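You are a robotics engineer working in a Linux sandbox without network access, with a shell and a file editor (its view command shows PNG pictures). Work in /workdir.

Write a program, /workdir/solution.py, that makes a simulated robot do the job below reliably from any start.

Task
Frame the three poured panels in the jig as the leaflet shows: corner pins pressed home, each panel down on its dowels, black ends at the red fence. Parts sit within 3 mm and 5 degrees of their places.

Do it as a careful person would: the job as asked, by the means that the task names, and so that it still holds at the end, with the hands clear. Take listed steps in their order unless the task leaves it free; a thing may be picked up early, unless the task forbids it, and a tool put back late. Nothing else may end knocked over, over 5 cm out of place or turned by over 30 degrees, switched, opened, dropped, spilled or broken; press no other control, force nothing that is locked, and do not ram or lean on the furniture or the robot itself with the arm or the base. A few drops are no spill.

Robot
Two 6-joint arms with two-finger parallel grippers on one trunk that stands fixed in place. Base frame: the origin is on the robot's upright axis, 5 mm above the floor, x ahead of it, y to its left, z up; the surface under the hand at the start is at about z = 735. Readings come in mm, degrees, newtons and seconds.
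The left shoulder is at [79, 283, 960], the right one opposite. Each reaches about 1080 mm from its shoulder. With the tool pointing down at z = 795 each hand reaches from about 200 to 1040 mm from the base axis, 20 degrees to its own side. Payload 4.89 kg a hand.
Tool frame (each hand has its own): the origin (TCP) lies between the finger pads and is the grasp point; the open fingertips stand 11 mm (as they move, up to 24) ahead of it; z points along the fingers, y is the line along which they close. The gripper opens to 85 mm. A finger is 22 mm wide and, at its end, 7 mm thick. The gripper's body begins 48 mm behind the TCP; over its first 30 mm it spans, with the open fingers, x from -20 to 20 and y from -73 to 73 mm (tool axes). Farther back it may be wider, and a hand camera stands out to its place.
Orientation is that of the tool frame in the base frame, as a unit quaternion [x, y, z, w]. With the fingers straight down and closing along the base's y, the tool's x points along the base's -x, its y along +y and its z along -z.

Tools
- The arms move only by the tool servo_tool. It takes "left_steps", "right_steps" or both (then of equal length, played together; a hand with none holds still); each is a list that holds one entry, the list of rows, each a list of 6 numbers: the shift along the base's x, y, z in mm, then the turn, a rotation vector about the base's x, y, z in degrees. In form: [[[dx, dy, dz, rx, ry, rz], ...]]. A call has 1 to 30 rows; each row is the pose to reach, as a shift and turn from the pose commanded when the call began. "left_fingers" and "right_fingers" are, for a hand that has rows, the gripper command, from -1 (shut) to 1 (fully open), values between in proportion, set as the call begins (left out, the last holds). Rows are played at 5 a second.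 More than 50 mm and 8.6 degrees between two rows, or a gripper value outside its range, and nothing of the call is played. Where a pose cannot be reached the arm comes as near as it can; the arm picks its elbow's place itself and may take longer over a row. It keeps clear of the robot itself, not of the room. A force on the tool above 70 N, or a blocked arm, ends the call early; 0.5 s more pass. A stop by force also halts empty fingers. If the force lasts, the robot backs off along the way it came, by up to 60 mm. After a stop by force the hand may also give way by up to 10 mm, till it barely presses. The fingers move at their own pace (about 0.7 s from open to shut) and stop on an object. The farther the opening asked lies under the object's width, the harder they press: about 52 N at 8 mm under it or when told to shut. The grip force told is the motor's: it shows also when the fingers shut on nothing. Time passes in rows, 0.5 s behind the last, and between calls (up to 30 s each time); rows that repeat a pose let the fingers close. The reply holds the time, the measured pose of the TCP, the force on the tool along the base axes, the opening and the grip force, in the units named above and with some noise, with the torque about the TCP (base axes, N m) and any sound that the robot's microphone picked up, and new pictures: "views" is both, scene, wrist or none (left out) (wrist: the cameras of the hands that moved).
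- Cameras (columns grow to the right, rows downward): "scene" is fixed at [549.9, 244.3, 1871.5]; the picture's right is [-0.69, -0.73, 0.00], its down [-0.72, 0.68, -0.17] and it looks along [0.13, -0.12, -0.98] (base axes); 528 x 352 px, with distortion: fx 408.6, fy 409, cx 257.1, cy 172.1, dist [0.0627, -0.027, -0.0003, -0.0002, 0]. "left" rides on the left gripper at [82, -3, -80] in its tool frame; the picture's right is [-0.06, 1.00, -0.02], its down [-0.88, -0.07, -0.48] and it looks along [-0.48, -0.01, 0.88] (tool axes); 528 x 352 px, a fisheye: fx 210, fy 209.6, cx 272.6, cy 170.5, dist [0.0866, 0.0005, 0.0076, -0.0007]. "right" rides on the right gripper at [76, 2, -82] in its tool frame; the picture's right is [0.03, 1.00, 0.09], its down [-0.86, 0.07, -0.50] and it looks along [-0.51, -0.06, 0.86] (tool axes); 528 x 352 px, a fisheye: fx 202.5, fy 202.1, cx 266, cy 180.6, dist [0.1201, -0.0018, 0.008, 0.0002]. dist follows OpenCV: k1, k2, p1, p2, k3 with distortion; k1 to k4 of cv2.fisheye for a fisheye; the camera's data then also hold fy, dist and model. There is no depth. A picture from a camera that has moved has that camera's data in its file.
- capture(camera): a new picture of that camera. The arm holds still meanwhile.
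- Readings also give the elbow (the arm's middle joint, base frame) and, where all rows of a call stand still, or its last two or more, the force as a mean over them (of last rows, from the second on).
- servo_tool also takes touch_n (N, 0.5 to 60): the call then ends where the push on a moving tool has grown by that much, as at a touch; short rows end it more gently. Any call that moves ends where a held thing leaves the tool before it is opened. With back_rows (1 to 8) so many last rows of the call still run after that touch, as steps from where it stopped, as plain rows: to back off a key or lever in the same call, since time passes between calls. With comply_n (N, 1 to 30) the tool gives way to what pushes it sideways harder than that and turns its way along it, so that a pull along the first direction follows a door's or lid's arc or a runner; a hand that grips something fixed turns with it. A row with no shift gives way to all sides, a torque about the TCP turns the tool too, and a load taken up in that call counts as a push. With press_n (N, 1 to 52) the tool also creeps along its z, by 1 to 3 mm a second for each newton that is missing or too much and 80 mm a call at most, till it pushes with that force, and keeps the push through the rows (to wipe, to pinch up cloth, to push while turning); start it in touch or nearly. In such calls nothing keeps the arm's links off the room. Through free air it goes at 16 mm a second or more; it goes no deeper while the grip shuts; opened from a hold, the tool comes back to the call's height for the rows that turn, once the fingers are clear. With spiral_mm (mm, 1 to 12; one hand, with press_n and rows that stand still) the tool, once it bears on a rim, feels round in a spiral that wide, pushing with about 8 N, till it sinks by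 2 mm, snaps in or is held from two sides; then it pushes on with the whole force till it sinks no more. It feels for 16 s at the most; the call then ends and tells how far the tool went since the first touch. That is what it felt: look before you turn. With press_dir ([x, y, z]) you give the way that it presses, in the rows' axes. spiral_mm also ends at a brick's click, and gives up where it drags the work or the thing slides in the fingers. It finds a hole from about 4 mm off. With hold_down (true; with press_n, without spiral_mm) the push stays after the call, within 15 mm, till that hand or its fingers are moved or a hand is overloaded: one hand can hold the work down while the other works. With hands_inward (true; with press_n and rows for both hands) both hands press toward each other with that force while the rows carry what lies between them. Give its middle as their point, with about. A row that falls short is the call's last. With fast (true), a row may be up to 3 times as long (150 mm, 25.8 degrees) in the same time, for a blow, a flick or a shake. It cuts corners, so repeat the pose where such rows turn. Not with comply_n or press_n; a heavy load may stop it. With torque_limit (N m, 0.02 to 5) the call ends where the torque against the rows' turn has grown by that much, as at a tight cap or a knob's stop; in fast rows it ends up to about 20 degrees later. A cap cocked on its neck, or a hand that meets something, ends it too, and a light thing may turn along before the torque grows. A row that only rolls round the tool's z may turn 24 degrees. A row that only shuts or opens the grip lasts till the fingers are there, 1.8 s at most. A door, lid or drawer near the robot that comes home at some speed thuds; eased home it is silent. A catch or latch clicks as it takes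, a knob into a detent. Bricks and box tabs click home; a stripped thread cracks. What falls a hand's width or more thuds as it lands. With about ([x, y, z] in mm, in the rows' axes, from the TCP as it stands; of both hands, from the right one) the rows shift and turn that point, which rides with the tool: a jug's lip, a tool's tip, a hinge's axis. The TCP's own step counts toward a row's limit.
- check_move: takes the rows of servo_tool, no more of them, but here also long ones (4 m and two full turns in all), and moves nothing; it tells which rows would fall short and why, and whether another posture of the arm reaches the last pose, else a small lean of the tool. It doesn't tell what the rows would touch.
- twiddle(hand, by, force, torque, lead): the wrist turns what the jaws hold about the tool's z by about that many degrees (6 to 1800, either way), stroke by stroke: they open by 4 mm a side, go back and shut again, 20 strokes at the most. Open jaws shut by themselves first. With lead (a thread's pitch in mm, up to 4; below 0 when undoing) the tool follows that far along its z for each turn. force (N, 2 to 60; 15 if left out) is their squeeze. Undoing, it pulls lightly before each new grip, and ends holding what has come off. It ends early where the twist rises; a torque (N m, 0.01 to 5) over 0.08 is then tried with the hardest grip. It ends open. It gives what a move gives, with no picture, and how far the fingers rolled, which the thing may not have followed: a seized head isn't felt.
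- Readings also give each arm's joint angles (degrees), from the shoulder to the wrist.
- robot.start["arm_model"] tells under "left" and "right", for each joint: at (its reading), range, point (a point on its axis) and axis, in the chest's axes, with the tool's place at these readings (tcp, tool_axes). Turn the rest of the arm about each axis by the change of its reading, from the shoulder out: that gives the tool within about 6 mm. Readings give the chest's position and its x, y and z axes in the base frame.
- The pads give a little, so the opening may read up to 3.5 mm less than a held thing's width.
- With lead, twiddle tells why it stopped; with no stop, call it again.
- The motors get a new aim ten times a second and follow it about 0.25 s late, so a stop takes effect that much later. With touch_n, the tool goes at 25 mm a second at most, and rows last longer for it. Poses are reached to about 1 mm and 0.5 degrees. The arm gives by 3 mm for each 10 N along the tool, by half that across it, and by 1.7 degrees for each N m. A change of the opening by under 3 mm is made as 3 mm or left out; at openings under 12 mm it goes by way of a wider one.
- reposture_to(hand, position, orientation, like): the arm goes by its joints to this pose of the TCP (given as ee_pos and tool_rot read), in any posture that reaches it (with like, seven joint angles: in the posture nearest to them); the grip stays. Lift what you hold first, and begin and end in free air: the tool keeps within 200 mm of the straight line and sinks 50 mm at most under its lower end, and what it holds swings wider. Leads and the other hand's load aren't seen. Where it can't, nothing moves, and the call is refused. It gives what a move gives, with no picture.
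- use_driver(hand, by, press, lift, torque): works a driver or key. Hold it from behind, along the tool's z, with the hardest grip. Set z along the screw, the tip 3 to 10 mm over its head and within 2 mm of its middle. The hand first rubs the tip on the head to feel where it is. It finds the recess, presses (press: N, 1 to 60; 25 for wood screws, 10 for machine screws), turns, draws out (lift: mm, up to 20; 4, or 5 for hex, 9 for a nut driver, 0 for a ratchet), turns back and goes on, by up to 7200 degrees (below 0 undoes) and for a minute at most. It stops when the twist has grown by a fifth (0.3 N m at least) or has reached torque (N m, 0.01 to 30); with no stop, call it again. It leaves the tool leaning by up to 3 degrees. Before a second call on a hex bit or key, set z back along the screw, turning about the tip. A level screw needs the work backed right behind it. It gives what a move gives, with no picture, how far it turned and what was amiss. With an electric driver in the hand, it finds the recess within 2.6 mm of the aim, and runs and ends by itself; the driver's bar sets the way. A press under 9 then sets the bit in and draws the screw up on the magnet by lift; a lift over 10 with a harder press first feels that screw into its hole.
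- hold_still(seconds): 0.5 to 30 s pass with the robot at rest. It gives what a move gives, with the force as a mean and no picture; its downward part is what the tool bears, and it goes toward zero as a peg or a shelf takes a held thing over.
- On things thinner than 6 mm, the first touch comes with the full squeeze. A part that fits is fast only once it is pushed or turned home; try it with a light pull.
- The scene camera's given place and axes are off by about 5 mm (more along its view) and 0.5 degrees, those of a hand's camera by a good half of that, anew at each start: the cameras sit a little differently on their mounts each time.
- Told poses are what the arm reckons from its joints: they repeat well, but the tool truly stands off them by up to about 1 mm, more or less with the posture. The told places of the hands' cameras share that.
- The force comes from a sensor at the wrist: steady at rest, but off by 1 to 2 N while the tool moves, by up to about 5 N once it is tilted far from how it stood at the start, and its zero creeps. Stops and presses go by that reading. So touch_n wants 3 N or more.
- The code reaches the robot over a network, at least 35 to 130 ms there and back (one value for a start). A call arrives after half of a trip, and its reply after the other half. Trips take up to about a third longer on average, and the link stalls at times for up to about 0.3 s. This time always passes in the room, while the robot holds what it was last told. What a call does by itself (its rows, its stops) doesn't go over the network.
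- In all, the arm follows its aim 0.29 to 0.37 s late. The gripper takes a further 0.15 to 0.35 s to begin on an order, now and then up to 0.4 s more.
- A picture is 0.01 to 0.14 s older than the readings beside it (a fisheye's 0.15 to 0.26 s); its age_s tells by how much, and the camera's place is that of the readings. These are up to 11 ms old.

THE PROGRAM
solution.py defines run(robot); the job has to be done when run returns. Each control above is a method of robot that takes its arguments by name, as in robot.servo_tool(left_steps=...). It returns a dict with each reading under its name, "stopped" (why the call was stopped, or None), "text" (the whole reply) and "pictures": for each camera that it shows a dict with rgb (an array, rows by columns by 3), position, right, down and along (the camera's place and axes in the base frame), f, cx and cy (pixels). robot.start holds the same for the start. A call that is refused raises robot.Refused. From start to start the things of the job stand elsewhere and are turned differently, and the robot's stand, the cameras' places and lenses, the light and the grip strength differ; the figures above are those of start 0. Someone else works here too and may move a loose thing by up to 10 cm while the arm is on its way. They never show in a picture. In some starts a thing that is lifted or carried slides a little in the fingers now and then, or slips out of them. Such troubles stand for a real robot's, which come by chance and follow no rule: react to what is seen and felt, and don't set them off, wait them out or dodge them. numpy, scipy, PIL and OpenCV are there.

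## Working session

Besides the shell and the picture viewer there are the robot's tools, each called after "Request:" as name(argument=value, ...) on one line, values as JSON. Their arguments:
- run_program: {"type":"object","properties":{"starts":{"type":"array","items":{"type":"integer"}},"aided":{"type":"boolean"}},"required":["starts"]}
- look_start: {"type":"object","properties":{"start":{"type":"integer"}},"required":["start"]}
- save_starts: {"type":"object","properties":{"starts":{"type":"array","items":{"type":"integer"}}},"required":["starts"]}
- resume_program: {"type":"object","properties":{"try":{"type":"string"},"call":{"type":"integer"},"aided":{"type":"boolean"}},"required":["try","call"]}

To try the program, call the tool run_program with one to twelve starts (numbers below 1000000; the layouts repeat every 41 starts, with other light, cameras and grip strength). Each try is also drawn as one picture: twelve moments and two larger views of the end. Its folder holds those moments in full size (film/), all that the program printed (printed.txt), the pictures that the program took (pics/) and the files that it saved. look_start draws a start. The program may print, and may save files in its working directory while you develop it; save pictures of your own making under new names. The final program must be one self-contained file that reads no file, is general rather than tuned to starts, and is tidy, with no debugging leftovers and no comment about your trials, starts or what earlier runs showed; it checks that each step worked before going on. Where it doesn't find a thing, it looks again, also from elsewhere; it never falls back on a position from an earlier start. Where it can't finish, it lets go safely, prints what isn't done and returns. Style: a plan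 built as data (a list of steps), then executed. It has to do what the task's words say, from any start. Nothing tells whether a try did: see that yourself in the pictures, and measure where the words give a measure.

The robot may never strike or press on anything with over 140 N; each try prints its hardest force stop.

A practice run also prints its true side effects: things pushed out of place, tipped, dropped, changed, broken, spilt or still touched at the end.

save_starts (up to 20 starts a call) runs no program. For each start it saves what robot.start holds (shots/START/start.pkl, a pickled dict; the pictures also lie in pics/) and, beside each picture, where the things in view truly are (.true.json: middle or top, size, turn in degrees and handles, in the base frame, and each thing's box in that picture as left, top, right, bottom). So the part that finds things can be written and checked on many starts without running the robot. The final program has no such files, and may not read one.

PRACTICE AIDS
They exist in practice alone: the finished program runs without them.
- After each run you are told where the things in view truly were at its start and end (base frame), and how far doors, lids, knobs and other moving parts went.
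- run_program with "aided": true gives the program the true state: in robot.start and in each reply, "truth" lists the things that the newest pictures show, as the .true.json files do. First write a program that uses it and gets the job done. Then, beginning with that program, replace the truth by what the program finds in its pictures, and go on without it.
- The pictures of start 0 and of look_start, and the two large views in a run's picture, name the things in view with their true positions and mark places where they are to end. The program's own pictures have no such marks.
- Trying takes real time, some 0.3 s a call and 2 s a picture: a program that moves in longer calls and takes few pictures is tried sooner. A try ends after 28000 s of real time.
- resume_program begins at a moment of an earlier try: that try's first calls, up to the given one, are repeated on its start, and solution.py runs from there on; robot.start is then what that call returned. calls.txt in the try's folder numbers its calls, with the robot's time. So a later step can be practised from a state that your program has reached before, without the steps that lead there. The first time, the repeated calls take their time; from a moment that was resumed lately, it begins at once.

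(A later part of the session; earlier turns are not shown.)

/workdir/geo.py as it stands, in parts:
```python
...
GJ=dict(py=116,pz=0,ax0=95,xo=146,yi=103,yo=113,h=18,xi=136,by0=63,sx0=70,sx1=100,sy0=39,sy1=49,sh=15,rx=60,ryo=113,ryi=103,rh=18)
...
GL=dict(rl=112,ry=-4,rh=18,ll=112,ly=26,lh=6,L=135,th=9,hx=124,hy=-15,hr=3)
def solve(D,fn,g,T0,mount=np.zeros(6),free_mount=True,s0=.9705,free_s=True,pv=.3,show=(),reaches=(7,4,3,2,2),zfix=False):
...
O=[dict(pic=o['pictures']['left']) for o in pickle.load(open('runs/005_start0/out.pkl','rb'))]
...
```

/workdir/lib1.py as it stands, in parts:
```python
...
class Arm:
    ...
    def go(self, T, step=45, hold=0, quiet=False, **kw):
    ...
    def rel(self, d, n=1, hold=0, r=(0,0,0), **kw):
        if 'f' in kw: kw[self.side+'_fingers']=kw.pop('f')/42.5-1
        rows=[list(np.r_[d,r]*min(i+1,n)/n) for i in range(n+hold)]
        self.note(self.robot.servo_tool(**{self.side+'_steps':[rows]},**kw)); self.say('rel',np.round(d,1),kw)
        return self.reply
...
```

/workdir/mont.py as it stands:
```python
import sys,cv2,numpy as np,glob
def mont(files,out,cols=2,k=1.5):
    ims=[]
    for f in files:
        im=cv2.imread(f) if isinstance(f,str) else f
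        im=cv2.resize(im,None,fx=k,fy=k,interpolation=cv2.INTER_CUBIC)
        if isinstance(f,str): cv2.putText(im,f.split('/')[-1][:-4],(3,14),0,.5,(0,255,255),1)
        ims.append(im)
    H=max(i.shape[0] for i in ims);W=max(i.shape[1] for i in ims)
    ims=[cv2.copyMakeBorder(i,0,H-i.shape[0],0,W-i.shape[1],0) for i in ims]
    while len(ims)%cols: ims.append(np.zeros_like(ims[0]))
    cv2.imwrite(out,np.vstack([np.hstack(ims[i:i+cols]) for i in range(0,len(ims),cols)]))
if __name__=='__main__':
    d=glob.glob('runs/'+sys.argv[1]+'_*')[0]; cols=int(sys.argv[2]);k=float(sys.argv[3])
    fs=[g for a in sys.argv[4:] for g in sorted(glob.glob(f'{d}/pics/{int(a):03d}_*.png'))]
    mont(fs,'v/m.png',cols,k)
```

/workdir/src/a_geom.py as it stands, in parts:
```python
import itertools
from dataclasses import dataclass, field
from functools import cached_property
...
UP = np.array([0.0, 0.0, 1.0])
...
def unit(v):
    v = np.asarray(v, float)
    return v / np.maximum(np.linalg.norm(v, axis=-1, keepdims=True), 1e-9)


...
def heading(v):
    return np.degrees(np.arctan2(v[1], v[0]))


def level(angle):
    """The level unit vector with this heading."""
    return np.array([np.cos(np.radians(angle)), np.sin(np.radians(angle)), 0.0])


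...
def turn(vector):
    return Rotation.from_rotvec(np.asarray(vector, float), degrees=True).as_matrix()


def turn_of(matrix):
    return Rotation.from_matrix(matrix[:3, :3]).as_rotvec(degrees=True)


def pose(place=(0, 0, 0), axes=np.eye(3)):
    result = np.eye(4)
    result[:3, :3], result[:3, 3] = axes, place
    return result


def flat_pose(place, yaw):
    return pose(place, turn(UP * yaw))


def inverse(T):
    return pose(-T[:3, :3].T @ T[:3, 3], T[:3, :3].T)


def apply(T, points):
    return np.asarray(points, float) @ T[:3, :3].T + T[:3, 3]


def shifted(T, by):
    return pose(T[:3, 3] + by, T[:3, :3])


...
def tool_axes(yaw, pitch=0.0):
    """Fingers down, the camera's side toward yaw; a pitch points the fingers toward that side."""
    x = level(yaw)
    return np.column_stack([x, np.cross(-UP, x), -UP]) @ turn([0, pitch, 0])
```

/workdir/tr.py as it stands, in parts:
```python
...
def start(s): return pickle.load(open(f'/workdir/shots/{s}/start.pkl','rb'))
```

```bash
cd /workdir; cat > src/b_view.py <<'E'


# ---------------------------------------------------------------- pictures

def tip_length(opening):
    """How far the fingertips stand ahead of the TCP."""
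    return float(np.interp(opening, [0, 12, 20, 40, 60, 72, 85], [23.7, 24.3, 24.1, 22.4, 18.7, 15.5, 10.8]))


def hand_outline(opening):
    """Boxes in the tool frame that cover what the gripper hides from its camera."""
    tip, half = tip_length(opening), opening / 2
    boxes = [((-38, -40, -130), (38, 40, -72)), ((-21, -75, -80), (21, 75, -46))]
    for side in (-1, 1):
        boxes += [((-13, side * (half - 2.5), tip - 45), (13, side * (half + 11), tip + 2.5)),
                  ((-16, side * (half - 2.5), tip - 65), (16, side * (half + 34), tip - 36)),
                  ((-21, side * (half / 2 - 6), -60), (21, side * (half + 36), tip - 42))]
    return np.sort(np.array(boxes, float), axis=1)


def ray_hits(start, end, boxes):
    """Which of the lines from start to end pass through one of the boxes."""
    way = (end - start)[..., None, :]
    way = np.where(abs(way) < 1e-9, 1e-9, way)
    low, high = ((boxes[:, i] - start[..., None, :]) / way for i in (0, 1))
    enter, leave = np.minimum(low, high).max(-1), np.maximum(low, high).min(-1)
    return ((leave > np.maximum(enter, 0)) & (enter < 1)).any(-1)


def sample(image, pixels):
    """Interpolated values at an array of (column, row)."""
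    pixels = np.asarray(pixels, np.float32)
    if not pixels.size:
        return np.zeros(pixels.shape[:-1] + image.shape[2:], np.float32)
    values = cv2.remap(image, pixels.reshape(len(pixels), -1, 2), None, cv2.INTER_LINEAR)
    return values.reshape(pixels.shape[:-1] + image.shape[2:])


class View:
    """One picture, with its lens, the camera's pose and the gripper that stands in front of it."""

    def __init__(self, picture, tool=None, opening=85.0, mount_error=np.eye(4)):
        self.rgb = cv2.GaussianBlur(np.asarray(picture["rgb"], np.float32), (0, 0), 0.6)
        self.focal = np.array([picture["f"], picture.get("fy", picture["f"])])
        self.centre = np.array([picture["cx"], picture["cy"]])
        self.dist = np.asarray(picture.get("dist", np.zeros(5)), float)
        self.fisheye = picture.get("model") == "fisheye"
        axes = np.column_stack([picture["right"], picture["down"], picture["along"]])
        self.told = pose(picture["position"], Rotation.from_matrix(axes).as_matrix())
        self.pose = self.told @ mount_error
        self.tool, self.opening = tool, opening

    @property
    def eye(self):
        return self.pose[:3, 3]

    def radius(self, angle):
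        """Distance from the picture's centre, in focal lengths, of a ray at this angle (radians)."""
        k = self.dist
        if self.fisheye:
            t = np.minimum(angle, 1.7)
            return t * np.polyval([k[3], k[2], k[1], k[0], 1], t * t)
        t = np.tan(np.minimum(angle, 0.95))
        return t * np.polyval([k[4], k[1], k[0], 1], t * t)

    def project(self, points, camera=None):
        """Columns and rows of points of the room."""
        p = apply(inverse(self.pose if camera is None else camera), points)
        r = np.maximum(np.hypot(p[..., 0], p[..., 1]), 1e-9)
        return p[..., :2] * (self.radius(np.arctan2(r, p[..., 2])) / r)[..., None] * self.focal + self.centre

    def rays(self, pixels):
        """Directions in the room of the rays through these pixels."""
        xy = (np.asarray(pixels, float) - self.centre) / self.focal
        angles = np.linspace(0, 1.7 if self.fisheye else 0.95, 400)
        angle = np.interp(np.linalg.norm(xy, axis=-1, keepdims=True), self.radius(angles), angles)
        return np.concatenate([unit(xy) * np.sin(angle), np.cos(angle)], -1) @ self.pose[:3, :3].T

    @cached_property
    def clear(self):
        """1 where the picture shows the room, 0 at its rim and on the gripper."""
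        rows, columns = self.rgb.shape[:2]
        pixels = np.stack(np.meshgrid(np.arange(0.5, columns, 2), np.arange(0.5, rows, 2)), -1)
        free = np.ones(pixels.shape[:2], bool)
        if self.fisheye:
            free &= np.linalg.norm(pixels - self.centre, axis=-1) < 0.46 * columns
        if self.tool is not None:
            into_tool = inverse(self.tool)
            far = apply(into_tool, self.eye + 400 * self.rays(pixels))
            free &= ~ray_hits(far, apply(into_tool, self.eye), hand_outline(self.opening))
        free[:2] = free[-2:] = free[:, :2] = free[:, -2:] = False
        return cv2.resize(free.astype(np.float32), (columns, rows))

    def shows(self, points):
        return sample(self.clear, self.project(points)) > 0.9
E
sed -i 's/^from dataclasses import dataclass, field/from dataclasses import dataclass, field\nfrom functools import cached_property/' src/a_geom.py
cat > src/c_fit.py <<'E'


# ---------------------------------------------------------------- the kit's shapes, fitted to edges

TOP, FOOT, RIM = range(3)


def mirrored(low, high, axes="x"):
    """A box and its mirror images."""
    signs = itertools.product(*[(1, -1) if axis in axes else (1,) for axis in "xyz"])
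    return [(np.multiply(low, sign), np.multiply(high, sign)) for sign in signs]


class Shape:
    """A part made of boxes and drilled holes, with points along its level edges."""

    def __init__(self, boxes, holes=(), scale=1.0):
        self.boxes = np.sort(np.array(boxes, float), axis=1) * scale
        self.holes = np.array(holes, float).reshape(-1, 3) * scale
        self.low, self.high = self.boxes[:, 0].min(0), self.boxes[:, 1].max(0)
        rows = [(*(hole + HOLE_RADIUS * scale * level(a)), *level(a), RIM, 0)
                for hole in self.holes for a in range(0, 360, 30)]
        for (low, high), axis, side in itertools.product(self.boxes, (0, 1), (-1, 1)):
            outward, along = np.eye(3)[axis] * side, np.eye(3)[1 - axis]
            for t in np.linspace(low @ along + 2.5, high @ along - 2.5, max(2, int((high - low) @ along / 4))):
                point = t * along + abs(outward) * (high if side > 0 else low)
                for kind, z, rise in ((TOP, high[2], low[2] - high[2]), (FOOT, low[2], high[2] - low[2])):
                    if self.distance(point + 0.3 * outward + (z + 0.3 * np.sign(rise)) * UP) > 0.1:
                        rows.append((*(point + (z - BEVEL * (kind == TOP)) * UP), *outward, kind, rise))
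        rows = np.array(rows)
        self.points, self.outward, self.kind, self.rise = rows[:, :3], rows[:, 3:6], rows[:, 6], rows[:, 7:]

    def distance(self, points):
        """Distance of points from the part; below zero inside it."""
        points = np.asarray(points)[..., None, :]
        beyond = np.maximum(self.boxes[:, 0] - points, points - self.boxes[:, 1])
        return (np.linalg.norm(np.maximum(beyond, 0), axis=-1) + np.minimum(beyond.max(-1), 0)).min(-1)


# The kit at its nominal size; the actual size is measured on the jig. The jig's origin is the middle
# of its plate's top, with the red fence toward -y. A part's origin is the middle of its underside,
# with x along it; a long bar's ledge lies toward +y, a panel's black end toward -x.
BEVEL, HOLE_RADIUS = 0.6, 2.6
KIT = {
    "jig": dict(boxes=[((-148.3, -115.4, -12), (148.3, 115.4, 0)), ((-59.5, -113.1, 0), (59.5, -102.4, 6)),
                       *mirrored((95.3, 102.2, 0), (145.8, 113.1, 6), "xy"),
                       *mirrored((135.2, 62.4, 0), (145.8, 102.2, 6), "xy"),
                       *mirrored((69.9, 38.3, 0), (99.5, 49.2, 5.4), "xy")]),
    "long bar": dict(boxes=[((-112.2, -26, 0), (112.2, -4, 18)), ((-110.8, -4, 0), (110.8, 26.2, 6.3)),
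                            *mirrored((112.2, -26, 0), (135, -4, 8.8))],
                     holes=[(-124, -15, 8.4), (124, -15, 8.4)]),
    "short bar": dict(boxes=[((-79.3, -11, 0), (79.3, 11, 18)), *mirrored((79.3, -11, 9), (102, 11, 18))],
                      holes=[(-91, 0, 17.6), (91, 0, 17.6)]),
    "panel": dict(boxes=[((-70, -25, 0), (70, 25, 18))]),
}


class Edges:
    """The edges of a posed shape that a picture can show, and the picture's contrast across them."""

    STEP = 0.25

    def __init__(self, view, camera, shape, T, reach, blockers):
        eye = apply(np.linalg.inv(T), camera[:3, 3])
        facing = ((eye - shape.points) * shape.outward).sum(1) > 0

        def seen(shift):
            return view.project(apply(T, shape.points + shift), camera)

        at = seen(0.0)
        along = unit(seen(0.1 * np.cross(UP, shape.outward)) - at)
        across = along[:, ::-1] * (1, -1)
        across *= np.sign(((seen(0.1 * shape.outward) - at) * across).sum(1))[:, None]
        side_width = abs(((seen(shape.rise * UP) - at) * across).sum(1))
        crease = (shape.kind == TOP) & facing
        lifted = shape.points + 0.3 * shape.outward + (0.3 + BEVEL) * UP
        keep = (facing | (shape.kind != FOOT)) & ~(crease & (side_width < 4))
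        keep &= (sample(view.clear, at) > 0.9) & ~ray_hits(lifted, eye, shape.boxes)
        for other in blockers:
            into = inverse(other.pose)
            keep &= ~ray_hits(apply(into @ T, lifted), apply(into, camera[:3, 3]), other.shape.boxes)
            keep &= other.shape.distance(apply(into @ T, shape.points + 1.5 * shape.outward + UP * (shape.kind == FOOT)[:, None] * 2 - 0.5 * UP)) > 0
        self.index = np.flatnonzero(keep)
        self.points, self.at, self.across = shape.points[keep], at[keep], across[keep]
        self.offsets = np.arange(-reach, reach + 0.01, self.STEP)

        # Light comes from above: sides and holes are darker than tops and than the ground.
        rising = np.where(shape.kind == TOP, -1.0 * facing, 1.0)[keep, None]
        across, along = self.across[:, None], along[keep, None]
        line = self.at[:, None] + self.offsets[:, None] * across
        outer, inner = (sum(sample(view.rgb, line + side * across + k * along) for k in (-1, 0, 1)) / 3
                        for side in (0.7, -0.7))
        step = outer - inner
        contrast = np.where(rising == 0, np.sqrt((step ** 2).mean(-1)), rising * step.mean(-1))
        self.contrast = contrast / (outer.mean((1, 2))[:, None] + 25)

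    def peaks(self):
        """Where the contrast peaks, in pixels across each edge, and how far to trust that."""
        top = self.contrast.max(1, keepdims=True)
        best = self.offsets[self.contrast.argmax(1)]
        share = np.maximum(self.contrast - 0.8 * top, 0) * (abs(self.offsets - best[:, None]) < 1.5)
        offset = (share * self.offsets).sum(1) / (share.sum(1) + 1e-9)
        return offset, np.clip((top[:, 0] - 0.03) / 0.07, 0, 1) * (abs(best) < self.offsets[-1])


@dataclass
class Fit:
    x: np.ndarray           # the parameters found
    support: float          # share of the edges in sight that the pictures confirm
    count: int              # number of edge points in sight


def fit_edges(shape, views, placing, spread, search=0.0, blockers=()):
    """Fit parameters so that the shape's edges lie on those in the pictures.

    placing(x, view) gives the camera's and the shape's pose; spread is how far each parameter is
    expected to be off. The first three are scanned over search mm before all are refined."""
    spread = np.asarray(spread, float)
    x = np.zeros(len(spread))

    def linearise(reach):
        edges, slopes = [], []
        for view in views:
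            camera, T = placing(x, view)
            found = Edges(view, camera, shape, T, reach, blockers)
            moved = [placing(x + 0.01 * axis, view) for axis in np.eye(len(x))]
            slopes.append(np.stack([((view.project(apply(T, found.points), camera) - found.at)
                                     * found.across).sum(1) / 0.01 for camera, T in moved], 1))
            edges.append(found)
        return edges, np.concatenate(slopes)

    def peaks(edges):
        return (np.concatenate(column) for column in zip(*(found.peaks() for found in edges)))

    if search:
        reach = np.ceil(2.5 * search)
        edges, slope = linearise(reach)
        if len(slope):
            contrast = np.tanh(np.maximum(np.concatenate([found.contrast for found in edges]), 0) / 0.15)
            steps = np.linspace(-search, search, 15)
            trials = np.array(list(itertools.product(steps, steps, np.degrees(steps / shape.high[0]))))
            index = np.rint((trials @ slope[:, :3].T + reach) / Edges.STEP).astype(int)
            gain = contrast[np.arange(len(slope)), index.clip(0, contrast.shape[1] - 1)].sum(1)
            x[:3] = trials[np.argmax(gain - 0.3 * ((trials / spread[:3]) ** 2).sum(1))]
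    for reach in (4, 3, 2, 2):
        edges, slope = linearise(reach)
        offset, trust = peaks(edges)
        step = np.zeros(len(x))
        for _ in range(6):
            weight = trust / (1 + ((offset - slope @ step) / (reach / 4)) ** 2)
            step = np.linalg.solve(slope.T @ (weight[:, None] * slope) + np.diag(spread ** -2),
                                   slope.T @ (weight * offset) - x / spread ** 2)
        x = x + step
    confirmed = trust * (abs(offset - slope @ step) < 0.8)
    return Fit(x, confirmed.sum() / max(len(confirmed), 30), len(confirmed))


def nudged(T, x):
    """A pose moved in its own axes by x, y, yaw, z, roll and pitch."""
    return T @ pose((x[0], x[1], x[3]), turn((x[4], x[5], x[2])))


def fit_pose(shape, T, views, spread, search=0.0, blockers=()):
    fit = fit_edges(shape, views, lambda x, view: (view.pose, nudged(T, x)), spread, search, blockers)
    return nudged(T, fit.x), fit


def fit_jig_and_mount(T, scale, views, search=0.0):
    """The jig's pose, the kit's size and the error of the camera's mount, from pictures of the jig."""
    def unpack(x):
        return nudged(T, [*x[:4], 0, 0]), scale + x[4] / 100, pose(x[5:8], turn(x[8:]))

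    def placing(x, view):
        jig, size, mount_error = unpack(x)
        return view.told @ mount_error, jig @ np.diag([size, size, size, 1])

    fit = fit_edges(Shape(**KIT["jig"]), views, placing, [10, 10, 5, 10, 5, 3, 3, 3, 0.5, 0.5, 0.5], search)
    return (*unpack(fit.x), fit)
E
cat > ex3.py <<'E'
@dataclass
class Part:
    shape:object
    pose:object
np.set_printoptions(precision=2,suppress=True,linewidth=200)
def desc(T): return np.r_[T[:3,3],turn_of(T)]
def run(robot):
    L=Arm(robot,'left');R=Arm(robot,'right')
    R.go(pose([290,-660,1100],tool_axes(120)))
    ME=[np.eye(4)]
    def cap(): return View(L.cap()['pictures']['left'],L.tool,L.w,ME[0])
    def look(c,dist,yaw,pitch=0,back=45):
        X=tool_axes(yaw,pitch)
        L.go(pose(np.array([c[0],c[1],745.])-X[:,2]*dist-X[:,0]*back,X),hold=2); return cap()
    V=[look((729,86),d,y,p,25) for y,p,d in[(152,10,130),(62,25,100),(242,25,100),(200,-20,80)]]
    J,s,ME[0],f=fit_jig_and_mount(flat_pose([729,86,746],-118),.97,V,6)
    print(desc(J),s,desc(ME[0]),f.support)
    S={k:Shape(**v,scale=s) for k,v in KIT.items()}
    placed=[]
    def fine(T,n=2):
        for i in range(n):
            L.go(T,step=3,hold=1)
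    def move(kind,T,gx,gy,depth,width,pitch,goal,flip=0,feel=()):
        sh=S[kind]
        G0=tool_axes(flip,pitch)
        low=tip_length(width)*np.cos(np.radians(pitch))+11*abs(np.sin(np.radians(pitch)))
        G=pose([gx,gy*s,18*s-depth+low],G0)
        L.go(shifted(T@G,UP*70),f=width+20,hold=2); v1=cap()
        L.go(shifted(T@G,UP*30),hold=2); v2=cap()
        T,f=fit_pose(sh,T,[v1,v2],[5,5,3,3,1,1],4); print('FIT',kind,desc(T),f)
        T=flat_pose(T[:3,3],heading(T[:3,0]))
        L.go(T@G,step=5,touch_n=6)
        L.rel([0,0,0],1,f=0)
        H=inverse(L.tool)@T
        print('hold nominal',desc(G@H))
        L.rel([0,0,50],3,hold=2)
        v=cap(); Th,f=fit_pose(sh,L.tool@inverse(G),[v],[3,1,1,2,1,3],3); print('INHAND',f)
        goal=J@goal
        L.go(shifted(goal@G,UP*50))
        L.go(shifted(goal@G,UP*22),step=10,hold=2)
        v=cap(); Th,f=fit_pose(sh,L.tool@inverse(G),[v],[3,1,1,2,1,3],3); print('INHAND',f)
        J2,f=fit_pose(S['jig'],J,[v],[1,1,.3,.5,.01,.01],0,placed+[Part(sh,Th)]);print('JIG',f)
        G2=inverse(Th)@L.tool
        tgt=J2@inverse(J)@goal@G2
        fine(shifted(tgt,UP*14),1)
        L.go(shifted(tgt,-UP*3),step=2,touch_n=6)
        print('SEAT',desc(inverse(goal)@L.tool@inverse(G2)))
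        L.rel([0,0,0],5,press_n=25,press_dir=[0,0,-1]); print(L.reply['text'][-300:] if L.reply['stopped'] else '')
        print('PRESSED',desc(inverse(goal)@L.tool@inverse(G2)))
        if feel:
            L.rel([0,0,8],3,hold=1)
            fine(shifted(tgt,UP*1.5))
            for ax in feel:
              for sg in(1,-1):
                L.rel(goal[:3,ax]*5*sg,10,touch_n=5); L.rel([0,0,0],3)
                print('FEEL',ax,sg,desc(inverse(goal)@L.tool@inverse(G2)),goal[:3,:3].T@L.F)
                fine(shifted(tgt,UP*1.5))
            L.go(shifted(tgt,-UP*3),step=2,touch_n=4)
        L.rel([0,0,0],1,f=width+10)
        L.rel([0,0,60],3,hold=2)
        v=cap(); Tp,f=fit_pose(sh,goal,[v],[3,3,1,2,1,1],0,placed+[Part(S['jig'],J)]); print('PLACED',f)
        placed.append(Part(sh,Tp))
    move('long bar',flat_pose([896,268,741],138),25,-15,10,22*s,0,flat_pose([0,76*s,0],180),feel=(0,1))
    move('long bar',flat_pose([951,317,741],136),25,-15,10,22*s,0,flat_pose([0,-76*s,0],0))
    move('short bar',flat_pose([993,371,741],135),20,0,14,22*s,-15,flat_pose([124*s,0,0],-90),feel=(0,1))
    move('short bar',flat_pose([1000,442,741],145),20,0,14,22*s,-15,flat_pose([-124*s,0,0],-90))
    for c,y,p in[((-70,-50,0),152,0),((70,-50,0),152,20),((0,50,0),152,-25),((0,0,0),62,0),((-60,0,0),242,20)]:
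        look(apply(J,c),60,y,p,35)
    look((729,86),130,152,10,25)
    print('STATE',repr(J.tolist()),s,repr(ME[0].tolist()))
E
sed -i "s/self.reply\['stopped'\],self.reply\['clock'\]/(self.reply['stopped'] or '').replace('the force on the tool changed by as much as was asked; the commanded pose now lies on the row','touch').replace('s line, as far along as the tool got',''),self.reply['clock']/" lib1.py
cat src/a_geom.py src/b_view.py src/c_fit.py lib1.py ex3.py > solution.py
cat > t3.py <<'E'
exec(open('solution.py').read())
import time
L=pickle.load(open('runs/006_start0/left.pkl','rb'))
for idx in([0,1,4,8],[3,6,7],list(range(9))+list(range(11,18))):
    t=time.time();V=[View(L[i]['pic'],L[i]['tool'],L[i]['w']) for i in idx]
    J,s,M,f=fit_jig_and_mount(flat_pose([727,89,746],-119),.97,V,6);print(desc(J),s,desc(M),f.support,f.count,time.time()-t)
from mont import mont
mont([(View(L[i]['pic'],L[i]['tool'],L[i]['w'],M).clear[...,None]*np.array([-80,0,0])+[80,0,0]+L[i]['pic']['rgb'][:,:,::-1]).clip(0,255).astype(np.uint8) for i in(17,19,21)],'v/m.png',3,.8)
E
python3 t3.py
```

```text
[ 729.32   87.89  745.2    -0.     -0.   -117.72] 0.9712301049302966 [ 2.5  -0.62  3.01 -0.24 -0.34 -0.1 ] 0.9615524521778148 1301 0.44395947456359863
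[ 728.89   87.02  745.91   -0.     -0.   -117.35] 1.0133519579060895 [ 1.23  1.81 -5.75 -0.15 -0.08 -0.4 ] 0.9688418510903316 1117 0.2726142406463623
[ 729.     87.49  746.34   -0.     -0.   -117.5 ] 0.9702097352052496 [ 2.35  0.09  2.02 -0.23 -0.27 -0.28] 0.8666289866381303 5540 1.4854023456573486
```

View /workdir/v/m.png

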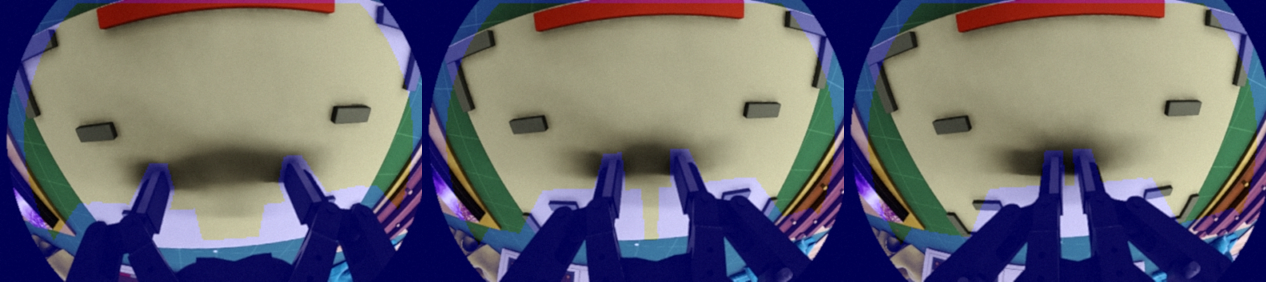

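```bash
cd /workdir; sed -i 's/V=\[look((729,86),d,y,p,25) for y,p,d in\[.*/V=[look(c,d,y,p,25) for c,y,p,d in[((729,86),152,5,170),((680,10),62,25,55),((780,170),242,25,55),((729,86),170,-25,50)]]/' ex3.py; cat src/a_geom.py src/b_view.py src/c_fit.py lib1.py ex3.py > solution.py
```

```text
(no output)
```

Request:
run_program(starts=[0], aided=true)

```text
start 0: the program ran to its end; ended at 210 s after 130 calls; force stops 0; side effects: none; picture: runs/007_start0/film.png
truly, at the start (base frame, mm): framing jig middle [729.0, 86.0, 744.0], turned -118.0 degrees; long frame bar middle [951.0, 317.0, 750.0], turned 136.0 degrees; short frame bar middle [1000.0, 442.0, 750.0], turned -35.0 degrees; long frame bar middle [896.0, 268.0, 750.0], turned 138.0 degrees; short frame bar middle [993.0, 371.0, 750.0], turned 135.0 degrees; teal poured panel middle [494.0, -275.0, 749.0], turned -124.0 degrees; pink poured panel middle [549.0, -221.0, 749.0], turned -129.0 degrees; purple poured panel middle [624.0, -151.0, 749.0], turned -113.0 degrees; corner pin middle [537.0, -92.0, 747.0], turned -107.0 degrees; corner pin middle [478.0, 9.0, 741.0], turned 95.0 degrees; corner pin middle [431.0, -200.0, 747.0], turned 32.0 degrees; corner pin middle [362.0, -130.0, 741.0], turned -78.0 degrees; panel board middle [542.0, -201.0, 747.0], turned -124.0 degrees; frame bar board middle [962.0, 338.0, 738.0], turned -129.0 degrees; yellow towel middle [765.0, -400.0, 759.0], its own corners [[713.0, -309.0, 757.0], [697.0, -426.0, 736.0], [852.0, -449.0, 736.0], [759.0, -310.0, 736.0]], 19% lying open
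truly, at the end (base frame, mm): framing jig middle [729.0, 89.0, 744.0], turned -117.0 degrees; long frame bar middle [663.0, 123.0, 755.0], turned -117.0 degrees; short frame bar middle [785.0, 195.0, 755.0], turned -27.0 degrees; long frame bar middle [795.0, 55.0, 755.0], turned 63.0 degrees; short frame bar middle [673.0, -18.0, 759.0], turned 152.0 degrees; teal poured panel middle [494.0, -275.0, 749.0], turned -124.0 degrees; pink poured panel middle [549.0, -221.0, 749.0], turned -129.0 degrees; purple poured panel middle [624.0, -151.0, 749.0], turned -113.0 degrees; corner pin middle [537.0, -92.0, 747.0], turned -107.0 degrees; corner pin middle [478.0, 9.0, 741.0], turned 95.0 degrees; corner pin middle [431.0, -200.0, 747.0], turned 32.0 degrees; corner pin middle [362.0, -130.0, 741.0], turned -78.0 degrees; framing leaflet middle [979.0, -147.0, 868.0], turned -127.0 degrees; frame bar board middle [962.0, 338.0, 738.0], turned -129.0 degrees; panel board middle [542.0, -201.0, 747.0], turned -124.0 degrees
INHAND Fit(x=array([ 0.4 , -0.16, -0.07, -2.  ,  0.11, -1.02]), support=np.float64(0.875), count=48)
go [766.6 203.2 825.3] [  5.  39.  91. 144.  84. -22.] -> [766.7 203.2 825.2] F [0.2, 0.2, -0.4] w 21.1  176.4 
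go [766.6 203.2 797.3] [  5.  42.  92. 147.  84. -22.] -> [766.9 203.4 797.5] F [-0.1, -0.3, 0.3] w 21.1  178.2 
INHAND Fit(x=array([-0.92,  0.02, -0.2 , -0.66,  0.04,  1.17]), support=np.float64(0.6840707885824903), count=48)
JIG Fit(x=array([-1.86,  1.24,  0.07,  0.03, -0.  ,  0.  ]), support=np.float64(0.4770080058869178), count=187)
go [768.1 204.4 790.4] [  5.  43.  91. 146.  85. -22.] -> [767.8 204.6 792.5] F [-4.4, 0.5, 5.3] w 21.1  180.0 
go [768.1 204.4 773.4] [  5.  44.  91. 148.  85. -22.] -> [768.3 204.4 777.8] F [-0.7, -0.2, 1.3] w 21.1 stopped in row 10 (left hand): touch' 182.7 
SEAT [-1.07 -2.03  1.3  -0.13 -0.4   0.08]
rel [0 0 0] {'press_n': 25, 'press_dir': [0, 0, -1]} -> [768.3 204.4 775.5] F [-8.0, 1.7, 25.2] w 21.1  184.5 

PRESSED [-1.52 -2.   -0.71 -0.11  0.44  0.05]
rel [0 0 0] {'left_fingers': np.float64(-0.2627449431124508)} -> [767.9 204.4 775.5] F [-0.3, 0.1, 0.2] w 30.8  186.7 
rel [ 0  0 60] {} -> [768.  204.3 823.1] F [-0.3, -0.1, -0.1] w 30.8  188.5 
PLACED Fit(x=array([-0.5 , -2.04,  0.1 , -1.66,  0.08,  0.59]), support=np.float64(0.8679245283018868), count=106)
go [747.7 156.1 805. ] [ 11.  44.  79. 124.  90. -17.] -> [747.5 155.7 804.4] F [-0.1, 0.5, 0.1] w 30.8  190.3 
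go [699.2  23.3 789.4] [22. 58. 52. 90. 92. -5.] -> [699.3  23.8 790.1] F [-0.1, 0.8, 0.3] w 30.8  192.4 
go [778.7  61.2 814.2] [ 15.  46.  86. 157.  85. -12.] -> [778.7  60.7 814.2] F [-0.2, -0.4, -0.3] w 30.8  194.9 
go [712.3  56.4 805. ] [ 19.  46.  77. 122.  90. -99.] -> [712.9  56.7 804.7] F [-0.1, 0.2, 0.0] w 30.8  199.3 
go [781.6 187.7 789.4] [  2.  50.  70. 111.  72.  62.] -> [780.9 187.4 789.4] F [-0.4, -1.0, -0.1] w 30.8  205.8 
go [770.7  63.8 868.7] [ 17.  54.  48.  93.  92. -10.] -> [771.2  63.5 868.9] F [-0.2, 0.8, -0.3] w 30.8  210.1 
STATE [[-0.4619664168163451, 0.8868974178189193, 0.0, 728.7617929780187], [-0.8868974178189194, -0.46196641681634515, 0.0, 87.33293434088209], [0.0, 0.0, 1.0, 745.8087467219648], [0.0, 0.0, 0.0, 1.0]] 0.969697268987311 [[0.9999790714255852, 0.004448187701541019, -0.004697907725381621, 2.1908257584681645], [-0.00442926893880881, 0.9999820709145123, 0.004029817141138724, -0.2514373002493648], [0.004715748879239072, -0.004008924506045385, 0.9999808449349481, 2.3277829880278924], [0.0, 0.0, 0.0, 1.0]]
```

```bash
cd /workdir; sed -E 's/np.float64//g; s/\[ *-?[0-9]+\. +-?[0-9]+\. +-?[0-9]+\. +-?[0-9]+\. +-?[0-9]+\. +-?[0-9]+\.\] //; s/Fit\(x=array//; s/(support=\(0\.[0-9]{2})[0-9]+/\1/' runs/007_start0/printed.txt | grep -v "^rel \[ *0 *0 *[056]*\] {}" | grep -v "^rel.*touch_n': 5" | awk '!/^go/ || /stopped/ || (NR>5 && NR<22)' | cut -c1-150 | head -75; python3 -c "
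from mont import *
import pickle
L=pickle.load(open('runs/007_start0/left.pkl','rb'))
print(len(L))
mont([L[i]['pic']['rgb'][:,:,::-1] for i in (7,17,22,24,25,29)],'v/m.png',3,1)
"
```

```text
[ 728.76   87.33  745.81   -0.     -0.   -117.51] 0.969697268987311 [ 2.19 -0.25  2.33 -0.23 -0.27 -0.25] 0.9590897497880434
go [887.2 295.5 842.4] -> [886.5 295.9 842. ] F [-0.7, -0.3, 0.2] w 41.3  25.8 
go [887.2 295.5 802.4] -> [887.6 295.5 802.6] F [0.0, -0.4, 0.5] w 41.3  27.5 
FIT long bar [896.64 268.99 739.7    0.82   1.15 137.55] ([ 0.18, -1.16, -0.44, -1.3 ,  1.06, -0.27]), support=(0.78), count=320)
go [888.  296.6 771.1] -> [887.8 296.1 770.9] F [-0.5, -0.3, 0.6] w 41.3  29.9 
rel [0 0 0] {'left_fingers': -1.0} -> [887.8 296.  771.4] F [-0.5, -0.2, 0.4] w 21.1  31.5 
hold nominal [ 0.23 -0.4  -0.17  0.21  0.08 -0.14]
INHAND ([ 0.26, -0.14, -0.05, -0.94,  0.85,  0.17]), support=(0.76), count=97)
go [818.6  68.7 827.2] -> [818.   68.4 827.4] F [-0.1, 0.0, -0.6] w 21.1  36.5 
go [818.6  68.7 799.2] -> [818.9  69.3 798.8] F [-0.2, -0.3, -0.3] w 21.1  38.3 
INHAND ([ 0.46, -0.38,  0.48, -0.5 ,  1.09,  0.76]), support=(0.71), count=97)
JIG ([-0.16,  0.45,  0.06, -0.31,  0.  ,  0.  ]), support=(0.92), count=249)
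go [817.9  68.2 792. ] -> [818.3  67.1 792.4] F [-0.1, -0.2, -0.4] w 21.1  40.1 
go [817.9  68.2 775. ] -> [818.2  68.2 780.7] F [-0.2, -0.3, 0.9] w 21.1 stopped in row 9 (left hand): touch' 42.7 
SEAT [ 0.66 -0.77  2.12 -0.1  -0.53  0.  ]
rel [0 0 0] {'press_n': 25, 'press_dir': [0, 0, -1]} -> [818.4  68.3 780.6] F [-6.0, 4.1, 24.5] w 21.1  44.4 

PRESSED [ 0.87 -0.98  1.96 -0.16 -0.63  0.1 ]
rel [0 0 8] {} -> [818.4  68.3 780.6] F [-1.5, 2.2, 9.5] w 21.1  46.1 
FEEL 0 1 [ 0.5  -0.2   2.06  0.19  0.37 -0.  ] [-0.18 -0.09  0.1 ]
FEEL 0 -1 [-5.15 -1.17  1.34 -0.05 -0.02 -0.26] [1.42 0.74 2.1 ]
FEEL 1 1 [ 0.76  3.86  0.59 -0.11 -0.12  0.16] [-0.48 -0.81  0.  ]
FEEL 1 -1 [ 0.92 -5.63  0.45  0.07  0.17 -0.  ] [-0.46  0.89 -0.7 ]
go [817.9  68.2 775. ] -> [818.5  68.2 777.2] F [0.4, -0.3, 1.3] w 21.1 stopped in row 3 (left hand): touch' 76.2 
rel [0 0 0] {'left_fingers': (-0.2627449431124508)} -> [818.3  68.2 777.1] F [0.0, -0.1, 0.1] w 31.2  77.6 
PLACED ([ 0.82, -0.57, -0.55, -2.34,  0.5 , -0.19]), support=(0.79), count=139)
FIT long bar [950.83 317.97 739.73   1.03   1.19 136.03] ([ 0.79, -0.58,  0.03, -1.27,  1.17, -0.4 ]), support=(0.77), count=319)
rel [0 0 0] {'left_fingers': -1.0} -> [942.9 346.3 771.1] F [-0.1, 0.0, 0.5] w 21.1  88.3 
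hold nominal [-0.1   0.46 -0.09 -0.13 -0.3  -0.43]
INHAND ([ 0.  , -0.16, -0.2 , -1.56,  1.09, -0.97]), support=(0.84), count=96)
INHAND ([-0.66, -0.17,  0.17,  0.01,  1.04,  0.42]), support=(0.58), count=94)
JIG ([-1.13,  0.27, -0.46,  0.44,  0.  , -0.  ]), support=(0.8), count=130)
go [640.3 106.9 775.1] -> [640.9 107.1 777.7] F [-0.3, 0.0, 1.6] w 21.1 stopped in row 9 (left hand): touch' 100.3 
SEAT [-2.58  0.7   0.31  0.08  0.6  -0.31]
rel [0 0 0] {'press_n': 25, 'press_dir': [0, 0, -1]} -> [641.  107.  776.6] F [-7.8, 3.4, 24.2] w 21.1  102.1 

PRESSED [-2.54  1.2  -0.63  0.75  0.6  -0.31]
rel [0 0 0] {'left_fingers': (-0.2627449431124508)} -> [640.9 106.9 776.6] F [-0.3, -0.2, 0.0] w 31.2  104.4 
PLACED ([-2.47,  1.98, -0.52, -1.6 , -0.13,  0.18]), support=(0.58), count=129)
FIT short bar [993.33 371.57 739.68   0.35  -0.14 135.04] ([ 0.17, -0.64,  0.04, -1.32,  0.  , -0.29]), support=(0.79), count=250)
rel [0 0 0] {'left_fingers': -1.0} -> [979.2 385.2 769.4] F [-0.2, -0.4, 1.2] w 21.1  116.2 
hold nominal [ 0.34 -0.29 -0.23 -0.07  0.06 -0.25]
INHAND ([ 0.28, -0.39, -0.14, -1.76,  0.15, -1.41]), support=(0.85), count=48)
INHAND ([-0.33,  0.32, -0.56, -1.05,  0.06, -0.41]), support=(0.70), count=48)
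JIG ([-1.01,  0.6 , -0.39,  0.47,  0.  ,  0.  ]), support=(0.69), count=224)
go [655.4  -8.6 773.7] -> [656.1  -8.8 781.1] F [0.0, -0.4, 1.6] w 21.1 stopped in row 9 (left hand): touch' 127.3 
SEAT [-1.09 -1.28  5.32 -0.18  1.1  -0.36]
rel [0 0 0] {'press_n': 25, 'press_dir': [0, 0, -1]} -> [656.3  -8.7 778.7] F [-4.5, 1.3, 23.6] w 21.1  129.1 

PRESSED [-1.39 -1.27  3.03  0.08  1.41 -0.54]
rel [0 0 8] {} -> [656.3  -9.  778.7] F [1.0, 0.6, 8.6] w 21.1  130.7 
FEEL 0 1 [ 1.14 -0.9   2.49 -0.3  -0.36 -0.43] [0.04 0.13 0.3 ]
FEEL 0 -1 [-0.45 -1.17  2.44  0.27 -0.21 -0.39] [-0.14  0.49  3.4 ]
FEEL 1 1 [-0.06  3.25  2.42 -0.29  0.01 -0.57] [-0.29 -4.21  5.1 ]
FEEL 1 -1 [ 0.53 -6.25  1.8   0.02 -0.04 -0.13] [-0.03  4.38  4.6 ]
go [655.4  -8.6 773.7] -> [655.1  -9.1 777.9] F [1.9, 1.9, 1.4] w 21.1 stopped in row 3 (left hand): touch' 159.3 
rel [0 0 0] {'left_fingers': (-0.2627449431124508)} -> [654.2 -10.9 777.1] F [0.1, 0.2, 0.4] w 30.8  160.7 
PLACED ([-0.21, -1.26, -0.46,  2.  ,  0.15,  1.99]), support=(0.90), count=125)
FIT short bar [1000.38  442.81  739.8     0.37   -0.15  144.57] ([ 0.15, -0.89, -0.43, -1.2 , -0.02, -0.3 ]), support=(0.86), count=250)
rel [0 0 0] {'left_fingers': -1.0} -> [984.9 454.9 769.8] F [-0.4, -0.5, 1.2] w 21.1  172.1 
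hold nominal [ 0.4   0.89 -0.54  0.12 -0.05  0.15]
INHAND ([ 0.4 , -0.16, -0.07, -2.  ,  0.11, -1.02]), support=(0.87), count=48)
INHAND ([-0.92,  0.02, -0.2 , -0.66,  0.04,  1.17]), support=(0.68), count=48)
JIG ([-1.86,  1.24,  0.07,  0.03, -0.  ,  0.  ]), support=(0.47), count=187)
go [768.1 204.4 773.4] -> [768.3 204.4 777.8] F [-0.7, -0.2, 1.3] w 21.1 stopped in row 10 (left hand): touch' 182.7 
SEAT [-1.07 -2.03  1.3  -0.13 -0.4   0.08]
rel [0 0 0] {'press_n': 25, 'press_dir': [0, 0, -1]} -> [768.3 204.4 775.5] F [-8.0, 1.7, 25.2] w 21.1  184.5 

PRESSED [-1.52 -2.   -0.71 -0.11  0.44  0.05]
rel [0 0 0] {'left_fingers': (-0.2627449431124508)} -> [767.9 204.4 775.5] F [-0.3, 0.1, 0.2] w 30.8  186.7 
PLACED ([-0.5 , -2.04,  0.1 , -1.66,  0.08,  0.59]), support=(0.86), count=106)
STATE [[-0.4619664168163451, 0.8868974178189193, 0.0, 728.7617929780187], [-0.8868974178189194, -0.46196641681634515, 0.0, 87.33293434088209], [0.0, 0
30
```

View /workdir/v/m.png

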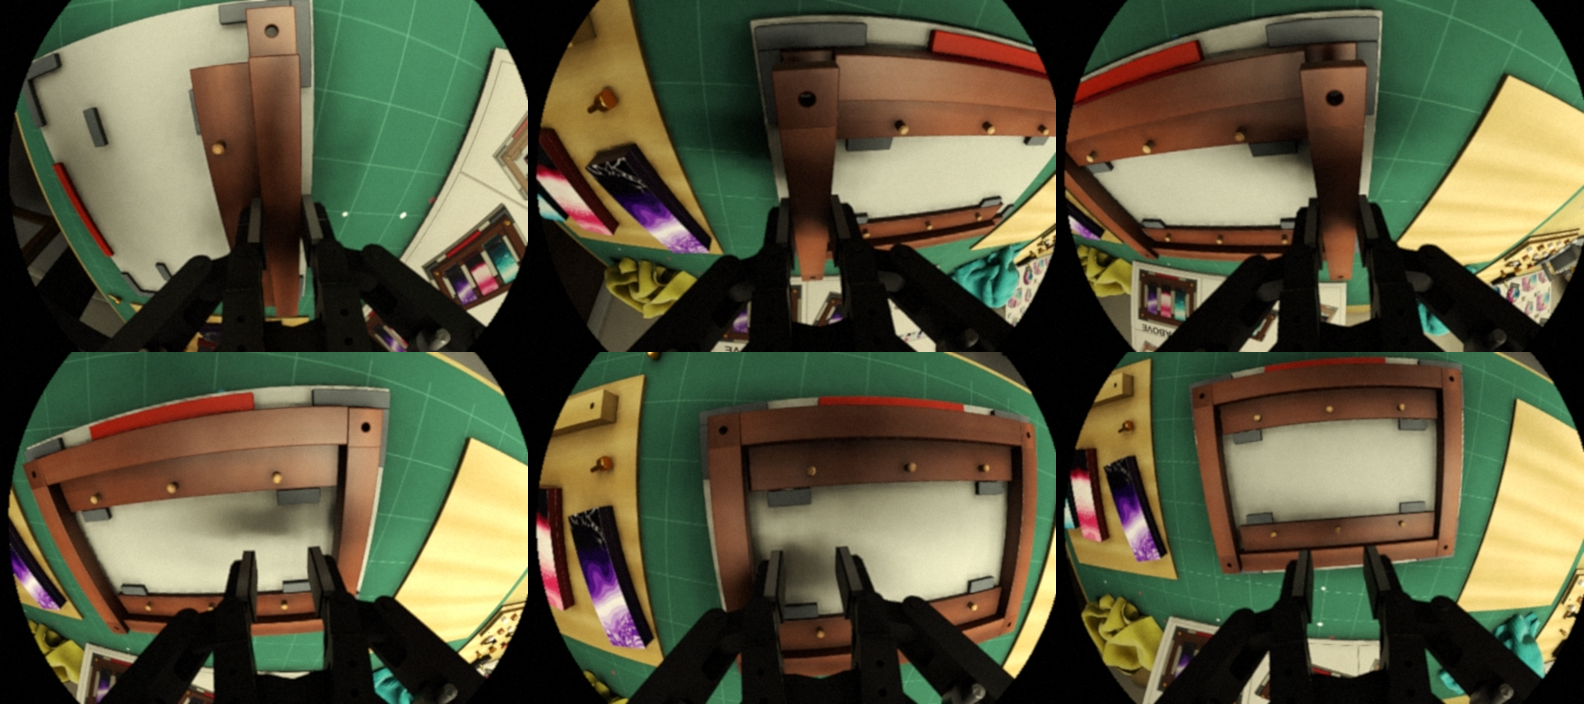

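```bash
cd /workdir; cat > t4.py <<'E'
from geo import *
import geo,io,contextlib
np.set_printoptions(precision=0,suppress=True,linewidth=200)
im=L[17]['pic']['rgb'].astype(float)
print(im[215:218,150:225,1].mean(0)[::1][20:]); im=R[2]['pic']['rgb'].astype(float);print(im[170:172,255:275,1].mean(0))
old=View.__init__
for gam in(1,1.6,2.2):
    def init(s,p,*a,gam=gam):
        old(s,p,*a); s.rgb=(255*(np.asarray(p['rgb'],np.float32)/255)**gam).astype(np.float32)*(1+(gam-1))
    View.__init__=init
    b=io.StringIO()
    with contextlib.redirect_stdout(b):
        GJ.update(pz=-2,h=16,rh=16)
        T,m,g=solve(L[:9]+L[11:18],jig,GJ,flat_pose([729,86,737],-118))
        solve([O[8],O[9],O[10],O[7],L[12]],longbar,GL,flat_pose([896,268,741],138),mount=m,free_mount=False,free_s=False,reaches=(4,3,3,2,2))
    print('gamma',gam);print('\n'.join(l for l in b.getvalue().split('\n') if l[:2] in('2 ','po',"{'")))
E
python3 t4.py
```

```text
[71. 66. 64. 60. 57. 52. 48. 46. 45. 42. 40. 38. 33. 32. 29. 29. 29. 28. 25. 25. 29. 30. 33. 33. 34. 36. 35. 35. 33. 25. 14.  8.  6.  7.  8. 11. 20. 28. 30. 30. 32. 35. 37. 37. 38. 42. 44. 47. 47.
 47. 45. 46. 46. 46. 47.]
[10. 10. 12. 10. 10. 10. 10. 12. 24. 40. 46. 48. 50. 54. 54. 56. 56. 58. 58. 60.]
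gamma 1
2 4626 0.13119654998929636
2 4564 0.12932401487810852
pose [728.87  87.45 737.02] -117.5054714951118 s 0.9637717857808115 mount [ 2.21 -0.09  1.6  -0.3  -0.24 -0.28]
{'py': 116.02, 'pz': -3.93, 'ax0': 95.97, 'xo': 146.91, 'yi': 102.84, 'yo': 113.93, 'h': 14.94, 'xi': 136.02, 'by0': 62.86, 'sx0': 70.37, 'sx1': 100.17, 'sy0': 38.57, 'sy1': 49.58, 'sh': 14.64, 'rx': 59.76, 'ryo': 114.02, 'ryi': 103.03, 'rh': 15.01}
2 568 0.196927367431108
2 568 0.19546030627625266
pose [896.58 269.25 741.06] 137.74340471599223 s 0.9704999999798269 mount [ 2.21 -0.09  1.6  -0.3  -0.24 -0.28]
{'rl': 112.15, 'ry': -4.15, 'rh': 16.93, 'll': 110.76, 'ly': 26.36, 'lh': 5.97, 'L': 134.84, 'th': 7.76, 'hx': 123.81, 'hy': -14.99, 'hr': 2.59}
gamma 1.6
2 4692 0.1221532229171291
2 4676 0.12162816153398612
pose [728.84  87.47 736.67] -117.5015495496942 s 0.9634263849440307 mount [ 2.2  -0.13  1.77 -0.31 -0.24 -0.28]
{'py': 116.0, 'pz': -3.74, 'ax0': 95.95, 'xo': 146.69, 'yi': 102.78, 'yo': 113.79, 'h': 15.33, 'xi': 135.98, 'by0': 62.78, 'sx0': 70.35, 'sx1': 100.22, 'sy0': 38.53, 'sy1': 49.62, 'sh': 15.06, 'rx': 59.94, 'ryo': 113.86, 'ryi': 102.86, 'rh': 15.31}
2 566 0.17778364090748514
2 565 0.17950888754842664
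pose [896.57 269.24 740.6 ] 137.73967594478248 s 0.9704999999791324 mount [ 2.2  -0.13  1.77 -0.31 -0.24 -0.28]
{'rl': 111.98, 'ry': -4.33, 'rh': 17.34, 'll': 110.76, 'ly': 26.4, 'lh': 6.61, 'L': 134.9, 'th': 8.2, 'hx': 123.75, 'hy': -14.98, 'hr': 2.85}
gamma 2.2
2 4733 0.13080322988277795
2 4709 0.12872531058353026
pose [728.83  87.49 736.45] -117.50072732198979 s 0.9630704567785956 mount [ 2.21 -0.15  1.83 -0.31 -0.24 -0.28]
{'py': 115.98, 'pz': -3.71, 'ax0': 95.92, 'xo': 146.56, 'yi': 102.73, 'yo': 113.73, 'h': 15.59, 'xi': 135.95, 'by0': 62.7, 'sx0': 70.32, 'sx1': 100.26, 'sy0': 38.49, 'sy1': 49.67, 'sh': 15.42, 'rx': 60.09, 'ryo': 113.73, 'ryi': 102.74, 'rh': 15.49}
2 553 0.1565939560488572
2 553 0.15762704957714932
pose [896.59 269.23 740.31] 137.73460309416933 s 0.9704999999808228 mount [ 2.21 -0.15  1.83 -0.31 -0.24 -0.28]
{'rl': 111.87, 'ry': -4.44, 'rh': 17.6, 'll': 110.79, 'ly': 26.47, 'lh': 7.1, 'L': 134.99, 'th': 8.53, 'hx': 123.73, 'hy': -14.96, 'hr': 3.02}
```

```bash
cd /workdir; python3 - <<'E'
import re
s=open('src/b_view.py').read()
s=s.replace("""        self.focal =""","""        self.light = 255 * (self.rgb / 255) ** 1.8
        self.focal =""")
open('src/b_view.py','w').write(s)
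s=open('src/c_fit.py').read()
s=s.replace("sum(sample(view.rgb, line","sum(sample(view.light, line")
s=s.replace("self.contrast = contrast / (outer.mean((1, 2))[:, None] + 25)","self.contrast = contrast / (2 * outer.mean((1, 2))[:, None] + 14)")
open('src/c_fit.py','w').write(s)
E
cat > t5.py <<'E'
exec(''.join(open('src/'+f).read() for f in['a_geom.py','b_view.py','c_fit.py']))
import pickle
from mont import mont
np.set_printoptions(precision=2,suppress=True,linewidth=200)
@dataclass
class Part:
    shape:object
    pose:object
L=pickle.load(open('runs/007_start0/left.pkl','rb'))
ME=pose([2.2,-.14,1.8],turn([-.31,-.24,-.28]))
V=[View(l['pic'],l['tool'],l['w'],ME) for l in L]
KIT['jig']=dict(boxes=[((-149, -116, -13), (149, 116, 0)), ((-60, -113.8, 0), (60, -102.8, 6)),
  *mirrored((95.95, 102.75, 0), (146.65, 113.75, 6), "xy"),*mirrored((135.95, 62.75, 0), (146.65, 102.75, 6), "xy"),*mirrored((70.35, 38.5, 0), (100.25, 49.65, 5.8), "xy")])
s=.9705
S={k:Shape(**v,scale=s) for k,v in KIT.items()}
J=flat_pose([729,90,746],-117)
P=[Part(S['jig'],J)]+[Part(S[k],J@flat_pose(np.array(p)*s,y)) for k,p,y in[('long bar',(0,76,0),180),('long bar',(0,-76,0),0),('short bar',(124,0,2),-90),('short bar',(-124,0,0),-90)]]
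VV=V[24:]
for it in range(2):
  for p in P:
    def placing(x,v): return v.pose,nudged(p.pose,x)@np.diag([1+x[6]/100]*3+[1])
    f=fit_edges(p.shape,VV,placing,[3,3,1,3,.3,1,2 if it else .01],2,[q for q in P if q is not p])
    p.pose=nudged(p.pose,f.x);R=inverse(P[0].pose)@p.pose
    if it: print(R[:3,3]/s,turn_of(R),f.x[6],round(f.support,2),f.count)
def ortho(v,T,xr,yr,z,k=4):
    xs=np.arange(xr[0],xr[1],1/k);ys=np.arange(yr[1],yr[0],-1/k)
    Q=np.stack([*np.meshgrid(xs,ys),np.full((len(ys),len(xs)),z)],-1)
    im=(sample(v.rgb,v.project(apply(T,Q*s)))[:,:,::-1]*1.4).clip(0,255).astype(np.uint8).copy()
    for x in range(xr[0],xr[1],10):
        for y in range(yr[0],yr[1],10): cv2.circle(im,(int((x-xr[0])*k),int((yr[1]-y)*k)),2 if x%50==0 or y%50==0 else 1,(255,0,0),-1)
    return im
if __name__=='__main__':
    mont([ortho(V[i],P[2].pose,(-140,10),(-40,40),z,5) for i,z in[(24,13),(22,13),(28,13),(22,6.5)]],'v/m.png',2,1)
E
python3 t5.py
```

```text
[0. 0. 0.] [0. 0. 0.] -0.6189066580479505 0.81 786
[-0.32 75.75  0.15] [ -0.3    1.67 179.85] -0.6915593224755474 0.92 630
[ -0.61 -76.17   0.13] [ 0.74 -0.13 -0.03] -0.6117693997418503 0.77 720
[124.32  -0.4    3.46] [  2.32   0.74 -90.42] -0.431975561432234 0.78 490
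[-124.09    1.09   -0.58] [  0.38  -0.81 -89.83] 0.0881703546957833 0.83 479
```

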